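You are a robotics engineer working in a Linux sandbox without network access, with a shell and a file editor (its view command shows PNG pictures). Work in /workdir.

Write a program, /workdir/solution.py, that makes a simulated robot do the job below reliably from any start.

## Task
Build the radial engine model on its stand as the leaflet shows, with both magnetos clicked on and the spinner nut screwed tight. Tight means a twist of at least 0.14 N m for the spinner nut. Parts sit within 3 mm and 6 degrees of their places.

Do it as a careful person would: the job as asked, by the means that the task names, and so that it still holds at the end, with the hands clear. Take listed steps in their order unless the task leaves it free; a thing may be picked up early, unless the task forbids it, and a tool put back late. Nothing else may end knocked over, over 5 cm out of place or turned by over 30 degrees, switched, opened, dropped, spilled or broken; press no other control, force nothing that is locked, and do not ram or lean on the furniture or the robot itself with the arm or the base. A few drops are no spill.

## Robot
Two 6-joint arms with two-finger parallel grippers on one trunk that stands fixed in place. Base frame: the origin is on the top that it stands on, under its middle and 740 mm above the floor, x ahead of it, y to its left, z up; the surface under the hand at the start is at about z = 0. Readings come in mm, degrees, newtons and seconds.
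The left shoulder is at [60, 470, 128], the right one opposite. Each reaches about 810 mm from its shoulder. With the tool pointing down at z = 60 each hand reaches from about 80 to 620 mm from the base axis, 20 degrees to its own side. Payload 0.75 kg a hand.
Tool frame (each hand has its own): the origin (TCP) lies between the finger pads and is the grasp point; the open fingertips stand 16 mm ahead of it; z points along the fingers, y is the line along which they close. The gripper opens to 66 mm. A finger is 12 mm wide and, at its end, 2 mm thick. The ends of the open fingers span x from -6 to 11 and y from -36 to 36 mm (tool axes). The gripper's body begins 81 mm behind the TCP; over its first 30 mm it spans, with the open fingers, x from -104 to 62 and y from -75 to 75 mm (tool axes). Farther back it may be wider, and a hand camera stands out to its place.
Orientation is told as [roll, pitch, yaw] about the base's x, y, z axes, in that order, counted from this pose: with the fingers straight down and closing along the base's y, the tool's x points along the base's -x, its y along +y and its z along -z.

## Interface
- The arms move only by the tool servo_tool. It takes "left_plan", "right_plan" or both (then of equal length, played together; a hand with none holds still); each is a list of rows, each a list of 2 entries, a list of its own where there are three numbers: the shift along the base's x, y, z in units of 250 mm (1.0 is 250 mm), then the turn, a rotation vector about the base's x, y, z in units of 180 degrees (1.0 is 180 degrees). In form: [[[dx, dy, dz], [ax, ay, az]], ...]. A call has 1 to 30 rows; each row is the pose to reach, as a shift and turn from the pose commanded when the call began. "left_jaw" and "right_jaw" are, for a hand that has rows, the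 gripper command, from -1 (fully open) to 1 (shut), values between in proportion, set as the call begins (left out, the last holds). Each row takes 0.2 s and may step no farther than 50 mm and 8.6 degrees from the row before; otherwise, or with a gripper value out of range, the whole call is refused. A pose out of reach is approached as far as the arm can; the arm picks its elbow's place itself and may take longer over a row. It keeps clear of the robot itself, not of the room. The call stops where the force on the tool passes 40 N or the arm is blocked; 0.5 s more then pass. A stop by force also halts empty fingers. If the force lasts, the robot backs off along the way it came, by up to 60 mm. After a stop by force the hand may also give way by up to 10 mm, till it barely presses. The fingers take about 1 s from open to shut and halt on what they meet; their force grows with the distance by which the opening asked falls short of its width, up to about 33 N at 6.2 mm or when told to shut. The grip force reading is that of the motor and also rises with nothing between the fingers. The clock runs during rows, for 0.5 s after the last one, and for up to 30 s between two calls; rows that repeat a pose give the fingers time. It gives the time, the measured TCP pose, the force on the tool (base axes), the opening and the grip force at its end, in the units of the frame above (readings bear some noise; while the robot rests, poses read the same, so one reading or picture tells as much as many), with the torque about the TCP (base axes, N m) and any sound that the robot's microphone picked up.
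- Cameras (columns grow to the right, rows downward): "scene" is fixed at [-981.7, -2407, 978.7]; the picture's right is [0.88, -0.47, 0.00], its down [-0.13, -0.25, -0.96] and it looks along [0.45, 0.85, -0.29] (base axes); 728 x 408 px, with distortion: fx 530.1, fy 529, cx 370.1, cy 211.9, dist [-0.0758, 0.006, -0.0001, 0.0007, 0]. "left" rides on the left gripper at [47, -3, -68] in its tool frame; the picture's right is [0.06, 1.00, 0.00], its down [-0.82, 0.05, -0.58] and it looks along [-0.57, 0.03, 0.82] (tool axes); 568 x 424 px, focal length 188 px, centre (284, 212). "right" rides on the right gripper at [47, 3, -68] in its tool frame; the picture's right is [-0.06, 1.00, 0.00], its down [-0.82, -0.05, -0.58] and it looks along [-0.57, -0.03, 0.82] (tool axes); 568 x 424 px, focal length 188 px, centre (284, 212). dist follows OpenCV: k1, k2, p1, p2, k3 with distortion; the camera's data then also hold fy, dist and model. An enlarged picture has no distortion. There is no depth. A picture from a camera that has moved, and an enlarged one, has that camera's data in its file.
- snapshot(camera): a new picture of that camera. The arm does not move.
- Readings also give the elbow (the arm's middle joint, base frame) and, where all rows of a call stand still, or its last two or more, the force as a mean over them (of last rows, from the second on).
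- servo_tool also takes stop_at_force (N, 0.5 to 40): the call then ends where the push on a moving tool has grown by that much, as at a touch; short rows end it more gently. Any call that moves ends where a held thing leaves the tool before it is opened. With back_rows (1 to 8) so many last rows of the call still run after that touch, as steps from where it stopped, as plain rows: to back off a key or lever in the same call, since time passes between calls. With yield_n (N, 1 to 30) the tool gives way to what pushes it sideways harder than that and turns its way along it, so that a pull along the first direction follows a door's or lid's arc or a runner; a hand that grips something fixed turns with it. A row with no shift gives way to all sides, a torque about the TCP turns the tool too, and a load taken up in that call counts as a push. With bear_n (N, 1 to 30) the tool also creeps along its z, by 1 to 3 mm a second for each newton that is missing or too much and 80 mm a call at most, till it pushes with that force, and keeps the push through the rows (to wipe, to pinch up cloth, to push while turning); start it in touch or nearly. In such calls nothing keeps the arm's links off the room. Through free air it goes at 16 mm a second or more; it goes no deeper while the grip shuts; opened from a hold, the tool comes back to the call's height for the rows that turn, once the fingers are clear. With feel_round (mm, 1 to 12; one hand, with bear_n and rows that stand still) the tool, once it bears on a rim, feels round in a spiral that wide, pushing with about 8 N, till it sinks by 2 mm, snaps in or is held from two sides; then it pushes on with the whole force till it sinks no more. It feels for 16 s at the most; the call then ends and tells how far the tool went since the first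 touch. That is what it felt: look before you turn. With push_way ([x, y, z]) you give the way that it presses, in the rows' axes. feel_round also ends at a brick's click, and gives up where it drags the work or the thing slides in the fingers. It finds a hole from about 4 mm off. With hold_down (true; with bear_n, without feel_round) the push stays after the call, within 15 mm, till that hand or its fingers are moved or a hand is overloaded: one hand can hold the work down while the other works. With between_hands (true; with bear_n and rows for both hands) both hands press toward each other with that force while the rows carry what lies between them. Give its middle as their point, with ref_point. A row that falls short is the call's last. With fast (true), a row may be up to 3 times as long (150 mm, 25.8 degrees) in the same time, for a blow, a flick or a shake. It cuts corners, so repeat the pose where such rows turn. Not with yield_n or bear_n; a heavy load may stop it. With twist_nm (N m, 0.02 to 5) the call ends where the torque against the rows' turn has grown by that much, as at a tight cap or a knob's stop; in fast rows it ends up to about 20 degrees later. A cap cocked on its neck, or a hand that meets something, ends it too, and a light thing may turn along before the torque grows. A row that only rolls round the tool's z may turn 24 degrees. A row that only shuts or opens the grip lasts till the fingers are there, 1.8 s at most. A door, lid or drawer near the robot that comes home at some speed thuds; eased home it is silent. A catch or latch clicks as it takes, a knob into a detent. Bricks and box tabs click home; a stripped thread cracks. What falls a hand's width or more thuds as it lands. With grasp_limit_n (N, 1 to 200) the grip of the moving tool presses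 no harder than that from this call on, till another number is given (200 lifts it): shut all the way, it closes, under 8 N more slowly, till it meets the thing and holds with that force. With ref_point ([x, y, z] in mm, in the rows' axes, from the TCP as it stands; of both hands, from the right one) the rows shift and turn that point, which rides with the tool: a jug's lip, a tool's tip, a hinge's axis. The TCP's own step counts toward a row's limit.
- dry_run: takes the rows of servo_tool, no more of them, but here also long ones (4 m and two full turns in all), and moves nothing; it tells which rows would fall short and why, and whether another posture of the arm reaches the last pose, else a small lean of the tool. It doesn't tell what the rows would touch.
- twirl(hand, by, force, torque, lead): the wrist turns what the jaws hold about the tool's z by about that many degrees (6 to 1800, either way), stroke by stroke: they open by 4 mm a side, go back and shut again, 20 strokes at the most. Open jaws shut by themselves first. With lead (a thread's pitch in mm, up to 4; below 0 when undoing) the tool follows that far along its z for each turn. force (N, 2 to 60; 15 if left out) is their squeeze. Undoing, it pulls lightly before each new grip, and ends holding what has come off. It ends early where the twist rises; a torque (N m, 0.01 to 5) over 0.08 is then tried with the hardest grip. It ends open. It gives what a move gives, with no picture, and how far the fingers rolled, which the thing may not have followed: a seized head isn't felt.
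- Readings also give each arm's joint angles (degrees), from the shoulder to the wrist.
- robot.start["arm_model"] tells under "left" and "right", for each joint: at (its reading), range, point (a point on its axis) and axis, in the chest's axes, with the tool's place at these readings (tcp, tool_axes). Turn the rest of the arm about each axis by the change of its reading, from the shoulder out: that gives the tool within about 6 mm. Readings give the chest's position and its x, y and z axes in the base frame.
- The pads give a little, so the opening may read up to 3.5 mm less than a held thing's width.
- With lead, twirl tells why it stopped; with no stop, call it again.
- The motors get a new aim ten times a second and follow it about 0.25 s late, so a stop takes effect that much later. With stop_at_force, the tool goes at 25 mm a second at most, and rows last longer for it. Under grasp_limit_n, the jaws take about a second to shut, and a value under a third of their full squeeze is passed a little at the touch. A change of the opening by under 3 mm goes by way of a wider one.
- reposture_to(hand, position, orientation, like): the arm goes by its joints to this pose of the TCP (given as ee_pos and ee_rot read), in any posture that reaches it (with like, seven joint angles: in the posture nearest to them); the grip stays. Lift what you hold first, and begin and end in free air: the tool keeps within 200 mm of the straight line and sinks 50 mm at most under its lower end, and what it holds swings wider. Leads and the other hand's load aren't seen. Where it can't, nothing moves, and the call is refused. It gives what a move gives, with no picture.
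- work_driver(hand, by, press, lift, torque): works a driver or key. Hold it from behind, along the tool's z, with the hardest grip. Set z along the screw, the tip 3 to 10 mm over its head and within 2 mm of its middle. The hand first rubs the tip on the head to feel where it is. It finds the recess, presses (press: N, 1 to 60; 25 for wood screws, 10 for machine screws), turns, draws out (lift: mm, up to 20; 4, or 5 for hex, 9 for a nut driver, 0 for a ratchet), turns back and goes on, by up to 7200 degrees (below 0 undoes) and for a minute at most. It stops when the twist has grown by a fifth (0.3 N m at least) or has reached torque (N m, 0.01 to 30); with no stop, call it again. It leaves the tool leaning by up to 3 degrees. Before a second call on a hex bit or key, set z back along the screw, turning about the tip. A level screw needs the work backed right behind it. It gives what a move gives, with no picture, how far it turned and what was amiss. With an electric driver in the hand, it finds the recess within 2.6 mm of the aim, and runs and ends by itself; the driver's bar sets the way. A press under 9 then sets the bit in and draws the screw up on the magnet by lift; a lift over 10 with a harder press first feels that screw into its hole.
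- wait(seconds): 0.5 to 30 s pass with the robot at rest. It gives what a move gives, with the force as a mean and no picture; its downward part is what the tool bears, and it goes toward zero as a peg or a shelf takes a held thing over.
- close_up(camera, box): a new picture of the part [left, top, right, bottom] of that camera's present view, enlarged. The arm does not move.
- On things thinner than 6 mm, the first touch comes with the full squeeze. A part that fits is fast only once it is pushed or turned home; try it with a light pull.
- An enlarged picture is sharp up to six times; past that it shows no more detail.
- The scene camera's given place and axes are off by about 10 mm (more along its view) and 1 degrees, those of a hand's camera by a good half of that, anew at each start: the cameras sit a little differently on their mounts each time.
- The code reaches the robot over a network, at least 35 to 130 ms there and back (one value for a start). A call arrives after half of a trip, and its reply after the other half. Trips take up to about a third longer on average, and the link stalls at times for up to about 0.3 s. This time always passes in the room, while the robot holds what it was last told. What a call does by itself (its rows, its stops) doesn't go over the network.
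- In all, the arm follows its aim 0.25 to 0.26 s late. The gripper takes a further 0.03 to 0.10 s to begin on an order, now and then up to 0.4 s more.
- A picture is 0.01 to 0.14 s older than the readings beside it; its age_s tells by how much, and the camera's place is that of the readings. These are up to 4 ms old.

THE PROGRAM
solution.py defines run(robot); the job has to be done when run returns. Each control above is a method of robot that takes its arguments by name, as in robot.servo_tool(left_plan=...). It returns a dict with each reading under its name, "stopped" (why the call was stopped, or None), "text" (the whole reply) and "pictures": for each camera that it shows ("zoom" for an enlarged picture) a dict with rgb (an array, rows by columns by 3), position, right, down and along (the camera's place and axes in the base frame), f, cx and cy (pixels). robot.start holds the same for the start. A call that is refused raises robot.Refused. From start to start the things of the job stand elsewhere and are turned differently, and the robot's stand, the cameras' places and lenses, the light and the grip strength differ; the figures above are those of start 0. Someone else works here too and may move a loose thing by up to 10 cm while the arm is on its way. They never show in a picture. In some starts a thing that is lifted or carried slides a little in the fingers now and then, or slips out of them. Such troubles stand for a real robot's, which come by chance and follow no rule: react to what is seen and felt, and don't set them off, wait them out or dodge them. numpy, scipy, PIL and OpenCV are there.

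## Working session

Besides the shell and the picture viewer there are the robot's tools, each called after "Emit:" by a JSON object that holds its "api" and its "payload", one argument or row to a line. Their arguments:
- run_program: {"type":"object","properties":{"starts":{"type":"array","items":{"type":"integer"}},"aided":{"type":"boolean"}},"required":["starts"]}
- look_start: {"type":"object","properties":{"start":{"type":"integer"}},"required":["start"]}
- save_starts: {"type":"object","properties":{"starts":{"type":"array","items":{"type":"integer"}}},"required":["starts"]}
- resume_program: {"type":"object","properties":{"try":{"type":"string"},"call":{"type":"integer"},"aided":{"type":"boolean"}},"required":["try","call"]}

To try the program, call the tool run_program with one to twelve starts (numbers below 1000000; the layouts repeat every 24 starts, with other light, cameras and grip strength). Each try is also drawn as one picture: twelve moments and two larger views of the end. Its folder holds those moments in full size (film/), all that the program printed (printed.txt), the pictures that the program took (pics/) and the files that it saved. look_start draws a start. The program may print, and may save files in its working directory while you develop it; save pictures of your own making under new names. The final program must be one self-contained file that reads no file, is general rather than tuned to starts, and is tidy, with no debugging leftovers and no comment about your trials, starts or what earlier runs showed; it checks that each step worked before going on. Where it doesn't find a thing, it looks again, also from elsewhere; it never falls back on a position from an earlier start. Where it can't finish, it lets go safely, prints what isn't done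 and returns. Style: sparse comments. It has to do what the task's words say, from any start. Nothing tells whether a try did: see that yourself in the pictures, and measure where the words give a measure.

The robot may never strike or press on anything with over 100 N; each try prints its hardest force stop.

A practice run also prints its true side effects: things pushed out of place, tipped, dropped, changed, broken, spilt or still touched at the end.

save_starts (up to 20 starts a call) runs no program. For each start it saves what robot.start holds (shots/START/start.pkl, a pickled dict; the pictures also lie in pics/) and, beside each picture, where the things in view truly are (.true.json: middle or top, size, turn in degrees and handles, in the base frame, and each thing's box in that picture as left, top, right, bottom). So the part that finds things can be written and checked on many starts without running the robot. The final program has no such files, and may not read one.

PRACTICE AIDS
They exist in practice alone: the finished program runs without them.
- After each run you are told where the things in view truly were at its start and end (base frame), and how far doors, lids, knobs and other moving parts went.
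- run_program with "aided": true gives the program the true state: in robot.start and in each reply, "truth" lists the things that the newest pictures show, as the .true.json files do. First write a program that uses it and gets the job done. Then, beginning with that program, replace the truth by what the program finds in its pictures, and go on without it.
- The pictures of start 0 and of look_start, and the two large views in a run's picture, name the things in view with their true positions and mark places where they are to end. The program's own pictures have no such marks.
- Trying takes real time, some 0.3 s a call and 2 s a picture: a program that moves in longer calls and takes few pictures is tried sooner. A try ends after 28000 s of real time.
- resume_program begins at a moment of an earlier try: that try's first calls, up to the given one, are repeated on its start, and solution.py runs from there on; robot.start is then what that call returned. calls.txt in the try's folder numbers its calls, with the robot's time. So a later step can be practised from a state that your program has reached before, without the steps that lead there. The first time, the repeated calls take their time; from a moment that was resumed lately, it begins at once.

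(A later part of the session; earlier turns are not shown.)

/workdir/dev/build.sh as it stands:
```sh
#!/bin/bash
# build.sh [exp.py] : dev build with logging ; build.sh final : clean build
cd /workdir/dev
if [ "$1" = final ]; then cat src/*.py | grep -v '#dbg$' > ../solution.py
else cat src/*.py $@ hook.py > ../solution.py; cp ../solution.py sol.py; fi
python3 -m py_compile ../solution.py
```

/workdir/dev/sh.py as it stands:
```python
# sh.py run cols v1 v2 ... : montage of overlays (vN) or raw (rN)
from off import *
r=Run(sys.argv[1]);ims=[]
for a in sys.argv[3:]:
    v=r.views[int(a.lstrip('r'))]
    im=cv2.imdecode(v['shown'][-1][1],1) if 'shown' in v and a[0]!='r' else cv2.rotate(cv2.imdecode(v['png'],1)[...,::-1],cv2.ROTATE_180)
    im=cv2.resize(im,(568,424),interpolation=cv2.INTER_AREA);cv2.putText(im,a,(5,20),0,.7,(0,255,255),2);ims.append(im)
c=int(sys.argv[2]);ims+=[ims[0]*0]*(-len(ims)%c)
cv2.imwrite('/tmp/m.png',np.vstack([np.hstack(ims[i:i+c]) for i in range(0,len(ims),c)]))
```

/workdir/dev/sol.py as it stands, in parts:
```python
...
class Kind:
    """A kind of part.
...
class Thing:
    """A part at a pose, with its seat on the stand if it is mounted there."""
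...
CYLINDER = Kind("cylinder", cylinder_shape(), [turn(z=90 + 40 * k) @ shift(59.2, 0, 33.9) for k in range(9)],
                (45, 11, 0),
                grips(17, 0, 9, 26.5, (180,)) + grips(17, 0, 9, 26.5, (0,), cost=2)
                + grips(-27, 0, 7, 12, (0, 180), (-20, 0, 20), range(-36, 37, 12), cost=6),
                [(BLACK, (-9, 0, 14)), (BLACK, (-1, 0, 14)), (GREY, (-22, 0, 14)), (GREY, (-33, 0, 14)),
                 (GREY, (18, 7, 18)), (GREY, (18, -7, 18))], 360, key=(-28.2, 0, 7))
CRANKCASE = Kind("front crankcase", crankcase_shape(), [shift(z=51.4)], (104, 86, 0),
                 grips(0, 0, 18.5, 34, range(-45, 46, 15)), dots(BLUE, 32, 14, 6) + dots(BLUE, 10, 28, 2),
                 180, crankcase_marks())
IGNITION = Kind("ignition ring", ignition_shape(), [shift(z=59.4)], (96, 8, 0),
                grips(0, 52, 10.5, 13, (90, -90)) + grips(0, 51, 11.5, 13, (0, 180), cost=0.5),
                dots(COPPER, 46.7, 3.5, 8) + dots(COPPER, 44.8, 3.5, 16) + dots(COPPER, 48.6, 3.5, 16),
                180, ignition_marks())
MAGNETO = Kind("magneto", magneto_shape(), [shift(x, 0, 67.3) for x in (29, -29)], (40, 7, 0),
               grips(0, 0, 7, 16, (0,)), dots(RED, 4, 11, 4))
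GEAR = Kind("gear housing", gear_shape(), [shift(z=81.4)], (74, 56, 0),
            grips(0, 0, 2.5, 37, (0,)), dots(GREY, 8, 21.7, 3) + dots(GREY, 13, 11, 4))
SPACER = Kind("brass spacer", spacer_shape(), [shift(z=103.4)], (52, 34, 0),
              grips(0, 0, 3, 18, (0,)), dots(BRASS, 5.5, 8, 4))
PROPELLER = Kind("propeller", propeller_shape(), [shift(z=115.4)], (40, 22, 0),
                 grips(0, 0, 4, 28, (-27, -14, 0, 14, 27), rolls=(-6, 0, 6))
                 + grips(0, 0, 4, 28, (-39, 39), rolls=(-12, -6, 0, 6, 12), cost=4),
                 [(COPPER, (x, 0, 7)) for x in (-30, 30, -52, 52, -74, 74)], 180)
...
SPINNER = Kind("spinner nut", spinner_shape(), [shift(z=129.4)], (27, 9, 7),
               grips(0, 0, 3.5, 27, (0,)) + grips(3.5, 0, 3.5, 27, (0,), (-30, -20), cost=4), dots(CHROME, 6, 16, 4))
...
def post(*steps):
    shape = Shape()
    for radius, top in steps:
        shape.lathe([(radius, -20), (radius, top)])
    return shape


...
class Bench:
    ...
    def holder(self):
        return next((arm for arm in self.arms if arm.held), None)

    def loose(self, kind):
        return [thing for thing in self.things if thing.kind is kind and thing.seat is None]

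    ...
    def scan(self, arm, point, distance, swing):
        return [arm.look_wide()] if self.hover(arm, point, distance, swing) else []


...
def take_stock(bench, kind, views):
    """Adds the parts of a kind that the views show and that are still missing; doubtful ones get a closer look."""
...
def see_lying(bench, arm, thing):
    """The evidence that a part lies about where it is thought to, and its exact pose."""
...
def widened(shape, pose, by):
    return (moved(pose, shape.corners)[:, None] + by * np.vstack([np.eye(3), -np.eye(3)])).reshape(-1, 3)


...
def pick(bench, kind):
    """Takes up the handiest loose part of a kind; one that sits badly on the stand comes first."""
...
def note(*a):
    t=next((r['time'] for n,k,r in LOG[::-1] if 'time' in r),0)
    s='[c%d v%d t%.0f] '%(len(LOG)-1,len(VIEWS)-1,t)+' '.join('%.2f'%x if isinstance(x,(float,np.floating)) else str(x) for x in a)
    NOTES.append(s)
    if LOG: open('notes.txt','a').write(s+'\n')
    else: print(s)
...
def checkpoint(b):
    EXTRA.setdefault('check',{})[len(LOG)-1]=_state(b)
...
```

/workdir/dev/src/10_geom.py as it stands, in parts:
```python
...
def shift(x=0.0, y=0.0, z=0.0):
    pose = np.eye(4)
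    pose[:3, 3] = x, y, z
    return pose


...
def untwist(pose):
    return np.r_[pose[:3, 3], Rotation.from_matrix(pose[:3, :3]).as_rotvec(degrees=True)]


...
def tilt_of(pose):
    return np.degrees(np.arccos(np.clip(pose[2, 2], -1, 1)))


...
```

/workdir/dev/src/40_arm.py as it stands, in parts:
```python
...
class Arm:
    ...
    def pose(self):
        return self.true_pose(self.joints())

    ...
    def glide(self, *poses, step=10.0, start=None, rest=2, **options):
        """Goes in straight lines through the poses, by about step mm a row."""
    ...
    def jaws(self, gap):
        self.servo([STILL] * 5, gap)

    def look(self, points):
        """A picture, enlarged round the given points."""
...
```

```bash
cd /workdir/dev; for s in 024_start2 024_start23 024_start4 026_start22 026_start25 026_start31 026_start36 029_start51 029_start52 033_start60; do echo == $s; grep -v -E 'settle|\[\]' ../runs/$s/notes.txt | grep -m1 -B3 -A5 -E 'not in the fingers|left the tool' | cut -c1-150; done
```

```text
== 024_start2
[c667 v171 t1383]   held spinner nut 25.50 0.78 40 [ 2.05 -0.02 -2.45 -0.13 -0.87  0.04]
[c668 v171 t1385]   lower 0.85 [-0.83  0.06  0.93  0.29  0.08  0.16] [-1.7  3.1 -0.3] 25.80
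[c673 v171 t1405]   turn [ -0.75  -4.65   0.16  -0.82  -0.21 -97.77] [ 0.03 -0.01  0.38] [  7.1 -12.1   1.5] 24.80 0.80
[c674 v171 t1408]   > servo_tool stopped in row 10 (left hand): the held thing left the tool; the commanded pose is now the measured one stopped in ro
[c674 v171 t1408]   turn [  3.78  -4.13   3.1   -0.37  -1.35 -41.55] [ 0.08  0.05 -0.04] [ 2.2 -1.4  0.9] 0.00 0.00
[c678 v172 t1412]   seated spinner nut (0.03008924204467765, 32) [-1.87  0.2  -0.14 -0.04 -0.61 -0.04]
[c679 v172 t1418] real s 2028.01 cpu 75.87
== 024_start23
[c615 v160 t1202]   held spinner nut 24.70 0.67 25 [-0.96 -0.2  -0.07  0.04 -0.15 -0.04]
[c616 v160 t1203]   lower 1.34 [-0.03 -0.17  1.33  0.25  0.44 -0.07] [-3.9  6.  -0.1] 24.70
[c621 v160 t1223]   turn [  0.29   1.49   0.64  -0.08   0.12 -97.86] [0.19 0.02 0.35] [-5.3  6.4  1.2] 25.10 0.79
[c622 v160 t1227]   > servo_tool stopped in row 18 (left hand): the held thing left the tool; the commanded pose is now the measured one stopped in ro
[c622 v160 t1227]   turn [ -4.07  -9.86   0.04  -0.23  -1.   -87.5 ] [-0.13  0.   -0.04] [-3.5  4.4 -1.4] 0.10 0.00
[c626 v161 t1232]   seated spinner nut (-0.025819484825303576, 14) [ 0.38 -0.22  0.23 -0.03  0.01  0.  ]
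[c627 v161 t1237] real s 1774.54 cpu 77.96
== 024_start4
[c592 v154 t1174]   held spinner nut 25.60 0.69 33 [ 0.17 -0.12  0.22 -0.08  0.29 -0.05]
[c593 v154 t1175]   lower 1.06 [ 0.17 -0.21  1.06 -0.05  0.43 -0.06] [-6.4  8.8 -0.6] 25.60
[c598 v154 t1194]   turn [  0.08   0.53   0.67  -0.46   0.12 -97.75] [ 0.07 -0.09  0.24] [-6.6 10.5 -0.1] 24.70 0.84
[c599 v154 t1199]   > servo_tool stopped in row 18 (left hand): the held thing left the tool; the commanded pose is now the measured one stopped in ro
[c599 v154 t1199]   turn [ -6.07 -13.6   -0.37  -0.28  -1.16 -99.59] [-0.04 -0.09 -0.01] [-3.3  3.8 -2.8] 0.10 0.00
[c603 v155 t1203]   seated spinner nut (0.266916480317395, 24) [ 1.81  1.87 -0.01  0.79 -0.12  0.01]
[c604 v155 t1209] real s 1706.04 cpu 75.39
== 026_start22
[c152 v44 t255] PICK cylinder 2.55 left 2.00 [459.44 168.66] 
[c156 v45 t267]   lying cylinder 0.50 [ 0.08 -0.4  -1.17  0.01 -0.06 -0.03]
[c160 v45 t277]   grasp [ 0.79  0.35 -0.25 -0.02  0.06 -0.06] [ 1.52 -0.22  1.53  0.07  0.36  0.14] 0.20 25.9
[c161 v45 t279] TROUBLE the cylinder is not in the fingers
[c161 v45 t279] PICK cylinder 2.56 left 2.00 [507.02 406.26] 
[c163 v46 t282]   lying cylinder 0.53 [-0.17 -0.41 -2.09  0.01 -0.05 -0.1 ]
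[c167 v46 t291]   grasp [ 0.4  -0.44 -1.16  0.33 -0.22  0.25] [ 0.45 -0.22 -0.57  0.23 -0.13 -0.05] 25.80 33.3
[c169 v47 t293]   held cylinder 25.80 0.52 [-0.13  0.05 -1.42 -0.34 -2.09 -0.09]
[c169 v47 t293] DELIVER 0.66 [166.64  78.66  33.9 ]
== 026_start25
[c562 v151 t1080] PICK propeller 21.63 left 19.57 [501.02  88.99] 
[c565 v152 t1091]   lying propeller 0.74 [ 0.43 -0.47 -0.65 -0.01 -0.02 -0.06]
[c570 v152 t1104]   grasp [-1.21  0.7  -1.3  -0.13 -0.12  0.06] [-8.41 -3.49 -8.83  0.04 -1.02  0.24] 3.90 32.8
[c571 v152 t1106] TROUBLE the propeller is not in the fingers
[c582 v154 t1116] propeller [(0.78, array([461., 195.])), (0.16, array([548., 321.]))]
[c582 v154 t1116] PICK propeller 3.96 left 2.42 [461.3  194.71] 
[c584 v155 t1122]   lying propeller 0.79 [ 0.68 -1.42  0.08 -0.03 -0.05  0.04]
[c588 v155 t1132]   grasp [-0.77  0.55 -0.64  0.15 -0.17  0.13] [-0.51  0.23  0.25 -0.1  -0.47 -0.3 ] 26.60 33.4
[c590 v156 t1134]   held propeller 26.60 0.75 [ 0.25  0.05  0.45  0.41 -0.   -0.04]
== 026_start31
[c526 v149 t1005] PICK propeller 13.73 right 12.00 [481.56  70.73] 
[c529 v150 t1012]   lying propeller 0.77 [-0.94 -0.08 -0.11 -0.   -0.05 -0.35]
[c533 v150 t1022]   grasp [-1.08 -0.68 -0.8   0.03  0.04 -0.2 ] [ 0.19 -0.39  0.26 -0.09  0.05  0.06] 7.20 21.4
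[c534 v150 t1024] TROUBLE the propeller is not in the fingers
[c648 v172 t1117] propeller [(0.07, array([ 412., -484.]))]
[c649 v172 t1125] real s 1027.59 cpu 101.92 rss 365
== 026_start36
[c770 v213 t1326] TROUBLE the stand is not to be seen
[c771 v213 t1330]   > servo_tool stopped in row 5 (left hand): the arm was blocked; the commanded pose is now the measured one stopped in row 5 (left 
[c771 v213 t1330] TROUBLE the left hand was stopped on its way
[c772 v213 t1336]   > servo_tool stopped in row 23 (left hand): the held thing left the tool; the commanded pose is now the measured one stopped in ro
[c772 v213 t1336] TROUBLE the left hand was stopped on its way
[c772 v213 t1336] TROUBLE the spinner nut is not in the fingers
[c773 v213 t1340] real s 1309.91 cpu 123.67 rss 354
== 029_start51
[c328 v90 t608]   > dry_run None every row is in reach
[c330 v91 t611]   lying cylinder 0.53 [-0.58 -0.06  0.4  -0.03 -0.04  0.08]
[c334 v91 t622]   grasp [ 0.26  0.41 -0.22 -0.02  0.02 -0.5 ] [ 0.8   0.28  0.39 -0.12  0.12 -0.22] 11.50 25.3
[c335 v91 t624]   > servo_tool stopped in row 7 (left hand): the held thing left the tool; the commanded pose is now the measured one stopped in row 7
[c335 v91 t624] TROUBLE the cylinder is not in the fingers
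[c345 v93 t633] cylinder [(0.51, array([138., 352.]))]
[c345 v93 t633] PICK cylinder 7.88 left 7.23 [137.58 352.48] relay
[c348 v93 t642]   > dry_run None every row is in reach
[c349 v93 t642]   > dry_run None every row is in reach
== 029_start52
[c111 v29 t151] PICK exhaust ring 4.64 right 1.23 [ 416.34 -222.32] 
[c114 v30 t160]   lying exhaust ring 0.65 [-0.01 -0.19 -0.23 -0.01 -0.07  2.83]
[c119 v30 t174]   grasp [ 0.63  0.12  0.25 -0.06 -0.03  0.08] [ 0.78  0.19  0.42 -0.12 -0.04  0.18] 11.10 20.4
[c120 v30 t176]   > servo_tool stopped in row 8 (right hand): the held thing left the tool; the commanded pose is now the measured one stopped in row 
[c120 v30 t176] TROUBLE the exhaust ring is not in the fingers
[c130 v32 t183] exhaust ring [(0.81, array([ 415., -223.]))]
[c130 v32 t183] PICK exhaust ring 4.63 right 1.23 [ 414.58 -223.06] 
[c132 v33 t190]   lying exhaust ring 0.68 [-1.82 -2.72  0.14  0.2  -0.04  1.74]
[c137 v33 t203]   grasp [ 0.85 -0.3   0.9   0.12  0.11  0.14] [ 1.04 -0.65  0.93  0.19  0.11  0.04] 11.20 19.4
== 033_start60
[c493 v135 t974] PICK brass spacer 2.03 right 0.31 [  82.51 -187.3 ] 
[c496 v136 t983]   lying brass spacer 0.67 [ 0.29 -0.3  -0.36  0.07 -0.    2.75]
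[c501 v136 t996]   grasp [ 1.25  0.34 -1.3  -0.11  0.   -0.19] [ 1.24  0.35 -0.79 -0.16 -0.2   0.1 ] 16.50 21.4
[c502 v136 t998]   > servo_tool stopped in row 7 (right hand): the held thing left the tool; the commanded pose is now the measured one stopped in row
[c502 v136 t998] TROUBLE the brass spacer is not in the fingers
[c512 v138 t1005] brass spacer [(0.49, array([ 100., -189.]))]
[c512 v138 t1005] PICK brass spacer 2.03 right 0.31 [ 100.49 -189.29] 
[c514 v139 t1009]   lying brass spacer 0.61 [-0.3  -0.49 -0.71  0.04 -0.   -0.6 ]
[c519 v139 t1020]   grasp [-0.01  0.58 -0.16  0.    0.26  0.02] [-0.15  0.23  0.26  0.18  0.26 -0.08] 16.70 20.6
```

```bash
cd /workdir/dev; cat res.py; cat src/20_shape.py; sed -n 55,122p src/25_parts.py; sed -n 1,110p src/30_view.py
```

```text
# res.py run call : append resume state to solution.py
import sys,glob,pickle
d=sorted(glob.glob('/workdir/runs/'+sys.argv[1]+'*'))[0];log,v,ex=pickle.load(open(d+'/log.pkl','rb'));c=int(sys.argv[2])
now=[l[2] for l in log[:c+1] if 'left_ee_pos' in l[2]][-1]
open('/workdir/solution.py','a').write('RESUME=_pk.loads(%r)\n'%pickle.dumps(({**log[0][2],**now,'pictures':log[0][2]['pictures']},ex['check'][c])))
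print('resume call',int(open(d+'/calls.txt').read().split('\n')[-2].split()[0])-(len(log)-1)+c)

# ---------------------------------------------------------------- shapes

class Shape:
    """The visible edges of a rigid thing, and convex solids that fill it."""

    def __init__(self):
        self.points, self.tangents = np.zeros((0, 3)), np.zeros((0, 3))
        self.flanks, self.bends, self.tubes, self.solids = [], [], [], []
        self.corners = np.zeros((0, 3))

    def curve(self, points, tangents, at=EYE):
        self.points = np.vstack([self.points, moved(at, points)])
        self.tangents = np.vstack([self.tangents, tangents @ at[:3, :3].T])

    def circle(self, r, z, n, at=EYE):
        self.curve(r * radial(around(n)) + z * UP, radial(around(n) + 90), at)

    def line(self, a, b, n, at=EYE):
        self.curve(np.linspace(a, b, n + 2)[1:-1], np.tile(unit(np.subtract(b, a)), (n, 1)), at)

    def solid(self, corners, at=EYE):
        corners = moved(at, corners)
        middle = (corners.min(0) + corners.max(0)) / 2
        planes = np.unique(ConvexHull(corners).equations.round(5), axis=0)
        self.solids.append((planes, middle, norm(corners - middle, axis=1).max()))
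        self.enclose(corners)

    def enclose(self, corners):
        self.corners = np.vstack([self.corners, corners])
        self.middle = (self.corners.min(0) + self.corners.max(0)) / 2
        self.size = norm(self.corners - self.middle, axis=1).max()

    def box(self, xs, ys, zs, edges=(0, 0, 0), at=EYE):
        """A block; edges gives the number of samples along its edges in x, y and z."""
        corners = list(itertools.product(xs, ys, zs))
        for a, b in itertools.combinations(corners, 2):
            differ = np.flatnonzero(np.not_equal(a, b))
            if len(differ) == 1 and edges[differ[0]]:
                self.line(a, b, edges[differ[0]], at)
        self.solid(corners, at)

    def lathe(self, profile, rims=(), flanks=(), at=EYE):
        """A turned body; rims and flanks give the number of edge samples along its profile."""
        for (r, z), n in zip(profile, rims):
            if n:
                self.circle(r, z, n, at)
        for a, b, n in zip(profile, profile[1:], flanks):
            if n:
                self.flanks.append((a, b, (np.arange(n)[:, None] + 0.5) / n, at, inv(at)))
        self.solid(np.vstack([r * radial(around(24)) + z * UP for r, z in profile]), at)

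    def dome(self, profile, rims, flanks):
        """A turned body with a rounded profile, whose bends show only where they are its outline."""
        self.lathe(profile, rims, flanks)
        self.bends.append((np.array([r * radial(around(36)) + z * UP for r, z in profile]), radial(around(36) + 90)))

    def torus(self, radius, r, n):
        self.tubes.append((radius * radial(around(n)) + r * UP, radial(around(n) + 90), r))
        section = np.array([(radius + r * c, 0, r + r * s) for c, s, _ in radial(around(8))])
        for angle in around(18):
            self.solid(np.vstack([section, moved(turn(z=20), section)]), turn(z=angle))

    def add(self, shape, at=EYE):
        self.curve(shape.points, shape.tangents, at)
        self.flanks += [(a, b, steps, at @ place, inv(at @ place)) for a, b, steps, place, _ in shape.flanks]
        self.bends += [(moved(at, rings), along @ at[:3, :3].T) for rings, along in shape.bends]
        self.tubes += [(moved(at, core), along @ at[:3, :3].T, r) for core, along, r in shape.tubes]
        self.solids += [(planes @ inv(at), moved(at, middle), size) for planes, middle, size in shape.solids]
        self.enclose(moved(at, shape.corners))

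    def outline(self, eye):
        """Edge points and their tangents as seen from eye, hidden ones included."""
        points, tangents = [self.points], [self.tangents]
        for (r0, z0), (r1, z1), steps, at, back in self.flanks:
            x, y, z = moved(back, eye)
            cosine = (r0 + (r1 - r0) * (z - z0) / (z1 - z0)) / (np.hypot(x, y) + 1e-9)
            for sign in (-1, 1):
                angle = np.arctan2(y, x) + sign * np.arccos(np.clip(cosine, -1, 1))
                out = radial(np.degrees(angle)) * (abs(cosine) < 1)
                a, b = moved(at, [r0 * out + z0 * UP, r1 * out + z1 * UP])
                points.append(a + steps * (b - a))
                tangents.append(np.tile(unit(b - a), (len(steps), 1)))
        for rings, along in self.bends:
            facing = (np.cross(along, rings[1:] - rings[:-1]) * (eye - rings[1:])).sum(2) > 0
            ring, k = np.nonzero(facing[1:] != facing[:-1])
            points.append(rings[ring + 1, k])
            tangents.append(along[k])
        for core, along, r in self.tubes:
            sight = eye - core
            sight -= along * (sight * along).sum(1, keepdims=True)
            sine = np.minimum(r / norm(sight, axis=1, keepdims=True), 1)
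            side = np.sqrt(1 - sine ** 2) * np.cross(unit(sight), along)
            for sign in (-1, 1):
                points.append(core + r * (sine * unit(sight) + sign * side))
                tangents.append(along)
        return np.vstack(points), np.vstack(tangents)

    def hides(self, points, eye, margin=-0.15):
        hidden = np.zeros(len(points), bool)
        rays = unit(points - eye)
        for planes, middle, size in self.solids:
            to = middle - eye
            near = ~hidden & (to @ to - (rays @ to) ** 2 < (size + 2) ** 2)
            if near.any():
                a = points[near] @ planes[:, :3].T + planes[:, 3] - margin
                b = planes[:, :3] @ eye + planes[:, 3] - margin
                cut = a / (a - b + 1e-12)
                crossed = np.where(a > 0, cut, 0).max(1) < np.where(b > 0, cut, 1).min(1)
                hidden[near] = crossed & ~((a > 0) & (b > 0)).any(1)
        return hidden

    def distance(self, centres, radii, most):
        """Roughly how near the balls come, capped at most; negative inside."""
        near = norm(centres - self.middle, axis=1) - radii < self.size + most
        centres, radii = centres[near], radii[near]
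        for planes, middle, size in self.solids if len(radii) else ():
            near = ((centres - middle) ** 2).sum(1) < (size + radii + max(most, 0)) ** 2
            if near.any():
                most = min(most, ((centres[near] @ planes[:, :3].T + planes[:, 3]).max(1) - radii[near]).min())
        return most
def exhaust_shape():
    shape = Shape()
    shape.torus(77.9, 5.8, 70)
    return shape


def cylinder_shape():
    shape = Shape()
    shape.box((-37, -15.3), (-5.87, 5.87), (6.8, 16.5), (10, 8, 3))
    shape.circle(2.68, 16.5, 16, shift(-28.2))
    shape.lathe([(12.3, -14.24), (12.3, 9.3)], (30,), (8,), shift(z=11.7) @ turn(y=90))
    shape.box((9.3, 27.84), (-13.24, 13.24), (0, 24.1), (5, 6, 5))
    for ys in ((3.2, 11.87), (-11.87, -3.2)):
        shape.box((27.84, 36), ys, (6.9, 24.5), (2, 2, 3))
    shape.box((4, 32), (-7, 7), (24, 26))
    return shape


def crankcase_marks():
    shape = Shape()
    for sign in (-1, 1):
        shape.lathe([(2.47, 15.9), (2.47, 21), (1, 22.3)], (12,), (5,), shift(28.95 * sign))
    for angle in around(6):
        shape.circle(1.35, 16.8, 7, shift(*36.45 * radial(angle)))
    return shape


def crankcase_shape():
    shape = crankcase_marks()
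    shape.lathe([(41.9, 0), (41.9, 12.3), (38.9, 15.9)], (50, 50, 50), (2,))
    shape.lathe([(16.95, 15.9), (16.95, 29.8)], (24, 36), (3,))
    shape.circle(4.24, 29.8, 14)
    return shape


def ignition_marks():
    shape = Shape()
    for ys in ((44.56, 57.24), (-57.24, -44.56)):
        shape.box((-6.44, 6.44), ys, (0, 19.1), (4, 4, 4))
    return shape


def ignition_shape():
    shape = ignition_marks()
    shape.torus(46.7, 3.44, 80)
    return shape


def magneto_shape():
    shape = Shape()
    shape.dome([(8, 0), (8, 16.5), (5.5, 20.8)], (30, 0, 20), (8, 2))
    return shape


def gear_shape():
    shape = Shape()
    shape.lathe([(18.5, 0), (18.5, 7), (17.03, 15), (11.42, 21.7)], (36, 0, 0, 30), (3, 3, 3))
    shape.circle(4.24, 21.7, 16)
    return shape


def spacer_shape():
    shape = Shape()
    shape.lathe([(8.95, 0), (8.95, 11.9)], (30, 30), (5,))
    for z in (0, 11.9):
        shape.circle(4.26, z, 18)
    return shape


# ---------------------------------------------------------------- seeing

class View:
    """A hand camera's picture with its pose and the fingers that stand in it."""

    def __init__(self, picture, arm, joints):
        self.rgb = picture["rgb"]  #dbg
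        self.image = cv2.GaussianBlur(np.asarray(picture["rgb"], np.uint16) * 256, (0, 0), 0.8)
        self.size = np.array(self.image.shape[1::-1])
        self.ground = cv2.medianBlur((self.image[::8, ::8].mean(2) / 256).astype(np.uint8), 17)
        self.known_slopes = {}
        self.focal = picture["f"]
        self.centre = np.array([picture["cx"], picture["cy"]]) - 0.5
        self.arm, self.joints = arm, joints
        self.fingers = finger_shape(arm.gap)
        self.place()

    def place(self):
        self.tool = self.arm.true_pose(self.joints)
        self.pose = self.tool @ self.arm.mount()
        self.back = inv(self.pose)
        self.eye = self.pose[:3, 3]

    def pixels(self, points):
        local = moved(self.back, points)
        return self.focal * local[..., :2] / np.maximum(local[..., 2:], 1e-3) + self.centre

    def rays(self, pixels):
        across = (np.asarray(pixels, float) - self.centre) / self.focal
        return np.concatenate([across, np.ones_like(across[..., :1])], -1) @ self.pose[:3, :3].T

    def tones(self, pixels):
        return sample(self.image, pixels) / 256

    def shows(self, points, others=(), border=3):
        pixels = self.pixels(points)
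        seen = ((pixels > border) & (pixels < self.size - 1 - border)).all(1)
        for shape, pose in [(self.fingers, self.tool), *others]:
            back = inv(pose)
            seen[seen] = ~shape.hides(moved(back, points[seen]), moved(back, self.eye), 0.4)
        return seen

    def outline(self, shape, pose, others=()):
        """The visible edge points of a thing, their pixels and their normals in the picture."""
        eye = moved(inv(pose), self.eye)
        points, tangents = shape.outline(eye)
        seen = self.shows(moved(pose, points), others)
        seen[seen] = ~shape.hides(points[seen], eye)
        points, tangents = points[seen], tangents[seen]
        pixels = self.pixels(moved(pose, points))
        along = unit(self.pixels(moved(pose, points + 0.05 * tangents)) - pixels)
        return points, pixels, along[:, ::-1] * [1, -1]

    def edges_near(self, pixels, normals, reach):
        """The five likeliest edges across each point: their places along the normal, and strengths."""
        steps = np.arange(-int(reach) - 3, int(reach) + 4)
        across = pixels[:, None] + steps[:, None] * normals[:, None]
        along = (normals[:, ::-1] * [-1, 1])[:, None]
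        profile = sum(self.tones(across + k * along) for k in range(-2, 3)) / 5
        slope = norm(profile[:, 2:] - profile[:, :-2], axis=2) / 2
        a, b, c = slope[:, :-2], slope[:, 1:-1], slope[:, 2:]
        peaks = np.where((b >= a) & (b > c), 8 * b / np.sqrt(profile[:, 2:-2].mean(2) + 4), 0)
        places = steps[2:-2] + np.clip(0.5 * (a - c) / np.minimum(a - 2 * b + c, -1e-6), -0.5, 0.5)
        best = np.argsort(-peaks * np.exp(-0.5 * (places / reach) ** 2), 1)[:, :5]
        peaks, places = np.take_along_axis(peaks, best, 1), np.take_along_axis(places, best, 1)
        strengths = peaks ** 2 / (peaks ** 2 + 16) * np.sqrt(peaks / 10)
        return places + (pixels * normals).sum(1, keepdims=True), strengths

    def slopes(self, blur):
        """The edges at each pixel, packed into bytes: cosine and sine of twice their angle, and their strength."""
        if blur not in self.known_slopes:
            xx = xy = yy = 0
            for colour in cv2.split(self.image):
                tones = np.sqrt(cv2.GaussianBlur(colour.astype(np.float32) / 256, (0, 0), blur) + 4)
                gx, gy = (cv2.Sobel(tones, -1, *way, scale=2 * np.hypot(blur, 1.2)) for way in ((1, 0), (0, 1)))
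                xx, xy, yy = xx + gx * gx, xy + gx * gy, yy + gy * gy
            self.known_slopes[blur] = np.dstack([(128.5 + 127 * part / (xx + yy + 25)).astype(np.uint8)
                                                 for part in (xx - yy, 2 * xy, xx + yy)])
        return self.known_slopes[blur]

    def match(self, shape, pose, others=()):
        """How well a thing's outline lies on edges, and on how many points."""
        _, pixels, normals = self.outline(shape, pose, others)
        return (edge_match(self.slopes(0.8), pixels[None], normals)[0] if len(pixels) else 0.0), len(pixels)

    def painted(self, colour, points):
        """How well the picture shows this colour at the points, from 0 to 1."""
        pixels = self.pixels(points)[:, None]
        red, green, blue = np.log(self.tones(pixels)[:, 0] + 8).T
        ground = np.log(sample(self.ground, pixels / 8)[:, 0] + 8)
        hues = np.c_[red - blue, (red + blue) / 2 - green, (red + green + blue) / 3 - ground]
        low, high = np.transpose(colour)
        return np.exp(-0.5 * (((hues - np.clip(hues, low, high)) / [0.06, 0.02, 0.12]) ** 2).sum(1))


def sample(image, pixels):
    pixels = np.ascontiguousarray(np.clip(pixels, -9, 9999), np.float32)
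    return np.concatenate([cv2.remap(image, pixels[k:k + 30000], None, cv2.INTER_LINEAR, None, cv2.BORDER_REPLICATE)
                           for k in range(0, len(pixels), 30000)], dtype=np.float32)


def edge_match(slopes, pixels, normals):
    """How well edges in the picture run along each row of outline pixels, 1 at best."""
    cosine, sine, strength = np.moveaxis((sample(slopes, pixels) - 128) / 127, -1, 0)
    nx, ny = normals.astype(np.float32).T
    agreement = (cosine * (nx * nx - ny * ny) + 2 * sine * nx * ny) / (strength + 1e-3)
    return (1.25 * (np.clip(agreement, 0, 1) ** 3 - 0.2) * strength).mean(-1)
```

```bash
cd /workdir/dev; grep -m1 PICK ../runs/035_start73/notes.txt; cat > exp_drop.py <<'E'

def build(bench):
    for kind in (CYLINDER,)*9+(MAGNETO,)*6+(SPACER,)*3+(GEAR,)*3+(SPINNER,)*3+(CRANKCASE,IGNITION,IGNITION,PROPELLER):
        if not bench.loose(kind): continue
        checkpoint(bench)
        try:
            for _ in range(3):
                if not bench.holder(): pick(bench,kind)
            arm=bench.holder();thing=arm.held;p=arm.pose()
            arm.glide(shift(z=-25)@p)
            arm.glide(shift(z=10)@p,gap=arm.grip.width+4,step=7)
            arm.held=None
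            arm.jaws(60)
            v=arm.look(widened(kind.shape,thing.pose,25))
            score,seen=see_lying(bench,arm,thing)
            note('DROP',kind.name,v.id,score,untwist(inv(thing.pose)@seen))
            if score>0.4: thing.pose=seen
            else: bench.things.remove(thing);bench.things.append(Thing(Kind('x',post((38,30)),[],(0,0,0),[],[]),thing.pose))
        except Trouble as t: note('TROUBLE',t)
    checkpoint(bench)
E
./build.sh exp_drop.py; python3 res.py 035_start73 $(grep -m1 PICK ../runs/035_start73/notes.txt | sed 's/\[c\([0-9]*\).*/\1/')
```

```text
[c89 v25 t133] PICK exhaust ring 4.81 right 1.23 [ 429.63 -132.13] 
resume call 89
```

Emit:
{"api": "resume_program", "payload": {
  "try": "035_start73",
  "call": 89
}}

```text
start 73: the program ran to its end; ended at 180 s after 27 calls; force stops 0; side effects: none; picture: runs/036_start73/film.png
truly, at the start (base frame, mm): engine stand middle [322.0, 81.0, 69.0], turned -177.0 degrees; exhaust ring middle [430.0, -130.0, 6.0], turned -90.0 degrees; engine cylinder middle [110.0, 277.0, 15.0], turned 62.0 degrees; engine cylinder middle [348.0, 227.0, 15.0], turned -158.0 degrees; engine cylinder middle [469.0, 241.0, 15.0], turned 0.0 degrees; engine cylinder middle [123.0, 195.0, 15.0], turned 3.0 degrees; engine cylinder middle [567.0, 328.0, 15.0], turned 12.0 degrees; engine cylinder middle [208.0, 368.0, 15.0], turned 29.0 degrees; engine cylinder middle [131.0, 115.0, 15.0], turned 28.0 degrees; engine cylinder middle [424.0, 432.0, 15.0], turned -91.0 degrees; engine cylinder middle [318.0, 365.0, 15.0], turned 98.0 degrees; front crankcase middle [143.0, -67.0, 15.0], turned 26.0 degrees; ignition ring middle [247.0, -253.0, 10.0], turned -79.0 degrees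; gear housing middle [254.0, 255.0, 11.0], turned 126.0 degrees; brass spacer middle [571.0, -279.0, 6.0], turned 88.0 degrees; wooden propeller middle [500.0, 90.0, 7.0], turned -89.0 degrees
truly, at the end (base frame, mm): engine stand middle [322.0, 81.0, 69.0], turned -177.0 degrees; exhaust ring middle [430.0, -130.0, 6.0], turned -90.0 degrees; engine cylinder middle [110.0, 277.0, 15.0], turned 62.0 degrees; engine cylinder middle [351.0, 229.0, 15.0], turned -159.0 degrees; engine cylinder middle [469.0, 241.0, 15.0], turned 0.0 degrees; engine cylinder middle [123.0, 195.0, 15.0], turned 3.0 degrees; engine cylinder middle [567.0, 328.0, 15.0], turned 12.0 degrees; engine cylinder middle [208.0, 368.0, 15.0], turned 29.0 degrees; engine cylinder middle [131.0, 115.0, 15.0], turned 28.0 degrees; engine cylinder middle [424.0, 432.0, 15.0], turned -91.0 degrees; engine cylinder middle [375.0, 397.0, 13.0], turned 110.0 degrees; front crankcase middle [143.0, -67.0, 15.0], turned 26.0 degrees; ignition ring middle [247.0, -253.0, 10.0], turned -79.0 degrees; gear housing middle [254.0, 255.0, 11.0], turned 126.0 degrees; brass spacer middle [571.0, -279.0, 6.0], turned 88.0 degrees; wooden propeller middle [500.0, 90.0, 7.0], turned -89.0 degrees
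else [s is t.seat for s in t.kind.seats].index(True)) for t in b.things])
             ~~~~~~~~~~~^^^^^^^^
ValueError: tuple.index(x): x not in tuple
```

```bash
cd /workdir/dev; cat > exp_drop.py <<'E'

def build(bench):
    done=[]
    for kind in (CYLINDER,)*9+(MAGNETO,)*6+(SPACER,)*3+(GEAR,)*3+(SPINNER,)*3+(CRANKCASE,IGNITION,IGNITION,PROPELLER):
        if not bench.loose(kind): continue
        checkpoint(bench)
        try:
            for _ in range(3):
                if not bench.holder(): pick(bench,kind)
            arm=bench.holder();thing=arm.held;p=arm.pose()
            arm.glide(shift(z=-32)@p)
            arm.glide(shift(z=10)@p,gap=arm.grip.width+4,step=7)
            arm.held=None
            arm.jaws(66)
            v=arm.look(widened(kind.shape,thing.pose,70))
            score,seen=see_lying(bench,arm,thing)
            note('DROP',kind.name,v.id,round(180-tilt_of(p)),score,untwist(inv(thing.pose)@seen))
            if score>0.4: thing.pose=seen
            else:
                bench.things.remove(thing)
                views=[view for swing in (-35,35) for view in bench.scan(arm,thing.pose[:3,3],190,swing)]
                take_stock(bench,kind,views)
        except Trouble as t: note('TROUBLE',t)
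    checkpoint(bench)
E
./build.sh exp_drop.py; python3 res.py 035_start73 89
```

```text
resume call 89
```

Emit:
{"api": "resume_program", "payload": {
  "try": "035_start73",
  "call": 89
}}

```text
start 73: the program ran to its end; ended at 768 s after 395 calls; force stops 0; side effects: none; picture: runs/037_start73/film.png
truly, at the start (base frame, mm): engine stand middle [322.0, 81.0, 69.0], turned -177.0 degrees; exhaust ring middle [430.0, -130.0, 6.0], turned -90.0 degrees; engine cylinder middle [110.0, 277.0, 15.0], turned 62.0 degrees; engine cylinder middle [348.0, 227.0, 15.0], turned -158.0 degrees; engine cylinder middle [469.0, 241.0, 15.0], turned 0.0 degrees; engine cylinder middle [123.0, 195.0, 15.0], turned 3.0 degrees; engine cylinder middle [567.0, 328.0, 15.0], turned 12.0 degrees; engine cylinder middle [208.0, 368.0, 15.0], turned 29.0 degrees; engine cylinder middle [131.0, 115.0, 15.0], turned 28.0 degrees; engine cylinder middle [424.0, 432.0, 15.0], turned -91.0 degrees; engine cylinder middle [318.0, 365.0, 15.0], turned 98.0 degrees; front crankcase middle [143.0, -67.0, 15.0], turned 26.0 degrees; ignition ring middle [247.0, -253.0, 10.0], turned -79.0 degrees; gear housing middle [254.0, 255.0, 11.0], turned 126.0 degrees; brass spacer middle [571.0, -279.0, 6.0], turned 88.0 degrees; wooden propeller middle [500.0, 90.0, 7.0], turned -89.0 degrees
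truly, at the end (base frame, mm): engine stand middle [322.0, 81.0, 69.0], turned -177.0 degrees; exhaust ring middle [430.0, -130.0, 6.0], turned -90.0 degrees; engine cylinder middle [110.0, 280.0, 15.0], turned 56.0 degrees; engine cylinder middle [323.0, 233.0, 15.0], turned -174.0 degrees; engine cylinder middle [469.0, 241.0, 15.0], turned 0.0 degrees; engine cylinder middle [123.0, 195.0, 15.0], turned 3.0 degrees; engine cylinder middle [567.0, 328.0, 15.0], turned 12.0 degrees; engine cylinder middle [208.0, 368.0, 15.0], turned 29.0 degrees; engine cylinder middle [132.0, 117.0, 15.0], turned 27.0 degrees; engine cylinder middle [424.0, 432.0, 15.0], turned -91.0 degrees; engine cylinder middle [318.0, 384.0, 15.0], turned 89.0 degrees; front crankcase middle [144.0, -69.0, 15.0], turned 25.0 degrees; ignition ring middle [247.0, -254.0, 10.0], turned -80.0 degrees; gear housing middle [266.0, 252.0, 11.0], turned 106.0 degrees; brass spacer middle [563.0, -283.0, 6.0], turned 93.0 degrees; wooden propeller middle [500.0, 90.0, 7.0], turned -89.0 degrees
```

```bash
cd /workdir/dev; grep -E 'DROP|TROUBLE|\] [a-z ]+ \[' ../runs/037_start73/notes.txt | grep -v -E 'settle|grasp' | cut -c1-150
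```

```text
[c14 v3 t157] DROP cylinder 2 0 0.37 [ 7.57  0.6  -1.6  -0.04 -0.18 -8.21]
[c24 v5 t166] cylinder [(0.5, array([341., 222.])), (0.12, array([528., 113.]))]
[c37 v9 t190] DROP cylinder 8 0 0.39 [ 6.06 -3.92  0.41 -0.1  -0.05 -0.38]
[c47 v11 t199] cylinder [(0.52, array([335., 224.])), (0.07, array([522., 103.]))]
[c61 v15 t227] DROP cylinder 14 0 0.21 [ -0.32 -15.22  -1.73  -0.02  -0.     4.34]
[c71 v17 t236] cylinder [(0.53, array([330., 242.])), (0.12, array([528.,  29.]))]
[c84 v21 t259] DROP cylinder 20 0 0.47 [ 7.06  8.38 -0.63  0.04 -0.03 -5.48]
[c97 v25 t283] DROP cylinder 24 0 0.05 [-10.8    7.95  -0.9   -0.04   0.03  -8.2 ]
[c107 v27 t289] cylinder [(0.52, array([295., 372.])), (0.09, array([525., 182.]))]
[c120 v31 t317] DROP cylinder 30 0 0.61 [ 1.41  0.78 -0.15  0.03 -0.11 -1.36]
[c137 v35 t347] DROP cylinder 34 0 0.63 [ 2.46  2.39  0.39 -0.03 -0.1  -6.87]
[c151 v39 t370] DROP cylinder 38 0 0.09 [ 9.93 -9.83  0.75 -0.03  0.1   6.89]
[c161 v41 t378] cylinder [(0.45, array([321., 382.])), (0.08, array([523., 166.]))]
[c174 v45 t403] DROP cylinder 44 0 0.53 [ 1.81  1.4  -0.    0.04  0.02 -1.08]
[c188 v49 t429] DROP magneto 48 0 0.16 [-6.81 13.95 -0.27 -0.1  -0.04  9.64]
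[c198 v51 t435] magneto [(0.26, array([ 355., -271.]))]
[c215 v57 t465] DROP magneto 56 0 0.05 [12.69 -6.97  0.3   0.02  0.08  0.03]
[c225 v59 t472] magneto [(0.41, array([ 357., -271.])), (0.25, array([310., -67.]))]
[c246 v67 t510] DROP brass spacer 66 0 0.83 [-3.17 -1.02 -0.18  0.01 -0.04 -3.1 ]
[c260 v71 t535] DROP brass spacer 70 0 0.84 [-4.34  0.14 -0.19 -0.02 -0.02 -2.02]
[c274 v75 t562] DROP brass spacer 74 1 0.86 [-0.53 -2.18 -0.18  0.09  0.04  0.31]
[c288 v79 t587] DROP gear housing 78 0 0.61 [ 0.76  1.87 -0.08 -0.13 -0.15  0.2 ]
[c301 v83 t607] DROP gear housing 82 1 0.77 [ 0.07  0.87 -0.33 -0.25 -0.08 -0.87]
[c314 v87 t628] DROP gear housing 86 1 0.65 [10.8  -5.99 -0.28  0.02 -0.15 -0.28]
[c327 v91 t650] DROP spinner nut 90 0 0.64 [-0.13 -0.04  0.11 -0.01 -0.08 -0.03]
[c340 v95 t671] DROP spinner nut 94 0 0.76 [ 4.61  1.13  0.03 -0.02 -0.06  0.05]
[c353 v99 t692] DROP spinner nut 98 1 0.80 [ 7.71 -2.76  0.14 -0.02 -0.03  0.02]
[c367 v103 t718] DROP front crankcase 102 0 0.63 [ 0.06 -2.3   0.08 -0.02 -0.01 -0.08]
[c380 v107 t740] DROP ignition ring 106 0 0.80 [ 0.6   2.09  0.25  0.03  0.01 -0.96]
[c394 v111 t764] DROP ignition ring 110 0 0.81 [ 0.08 -2.38 -0.08 -0.03 -0.15  0.43]
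[c394 v111 t764] TROUBLE no way was found to mount the propeller
```

```bash
cd /workdir/dev; python3 sh.py 037_start73 3 r48 r56 52 53 60 61; cp /tmp/m.png /tmp/m1.png; awk -F'[c ]' '$2>=188 && $2<=240' ../runs/037_start73/notes.txt | grep -v settle | cut -c1-150; tail -22 ../runs/036_start73/notes.txt | grep -E 'DROP|lying'; python3 sh.py 036_start73 2 r6 r7; python3 -c "
import cv2,numpy as np
a=cv2.imread('/tmp/m1.png');b=cv2.imread('/tmp/m.png');b=cv2.copyMakeBorder(b,0,0,0,a.shape[1]-b.shape[1],0)
cv2.imwrite('/tmp/m.png',cv2.resize(np.vstack([a,b]),None,fx=.75,fy=.75))"
```

```text
[c188 v49 t429]   lying magneto 0.16 [-6.81 13.95 -0.27 -0.1  -0.04  9.64]
[c188 v49 t429] DROP magneto 48 0 0.16 [-6.81 13.95 -0.27 -0.1  -0.04  9.64]
[c198 v51 t435] magneto [(0.26, array([ 355., -271.]))]
[c200 v52 t440]   lying magneto 0.05 [-2.3   0.56  0.36 -0.02  0.02 -0.02]
[c202 v53 t443]   lying magneto 0.14 [-0.28 -1.07 -0.26  0.   -0.08 -2.1 ]
[c202 v53 t443] PICK magneto 0.45 right 0.00 [291.25 -53.46] relay
[c204 v54 t447]   lying magneto 0.74 [-0.38 -0.41 -0.16  0.02 -0.02 -2.66]
[c208 v54 t456]   grasp [-0.52  0.25  0.24  0.04  0.   -0.09] [ 0.47  0.42  0.74 -0.06  0.2  -0.09] 14.90 24.0
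[c210 v55 t458]   held magneto 14.90 0.67 [ 0.19 -0.26  0.71 -0.11 -0.07  0.02]
[c215 v57 t465]   lying magneto 0.05 [12.69 -6.97  0.3   0.02  0.08  0.03]
[c215 v57 t465] DROP magneto 56 0 0.05 [12.69 -6.97  0.3   0.02  0.08  0.03]
[c225 v59 t472] magneto [(0.41, array([ 357., -271.])), (0.25, array([310., -67.]))]
[c227 v60 t477]   lying magneto 0.06 [ 1.02 -6.3   0.22  0.02 -0.03  0.01]
[c229 v61 t480]   lying magneto 0.13 [-1.49 -1.87 -0.06 -0.02 -0.01 -0.07]
[c231 v62 t483]   lying magneto 0.14 [-1.12 -1.21 -0.68  0.06 -0.02 -2.93]
[c233 v63 t487]   lying magneto 0.12 [ 0.68 -1.93  0.54 -0.03  0.04 -0.06]
[c233 v63 t487] PICK brass spacer 0.57 right 0.00 [ 570.54 -281.14] relay
[c235 v64 t493]   lying brass spacer 0.79 [-0.98 -0.02 -0.16  0.01 -0.05 -1.76]
[c239 v64 t502]   grasp [ 0.23  0.03 -0.81  0.07 -0.31  0.19] [ 0.62  0.16  1.38  0.07 -0.11  0.19] 16.50 24.1
[c27 v7 t180] DROP cylinder 6 0.07 [-0.53 12.63  0.96  0.02  0.02 -6.09]
```

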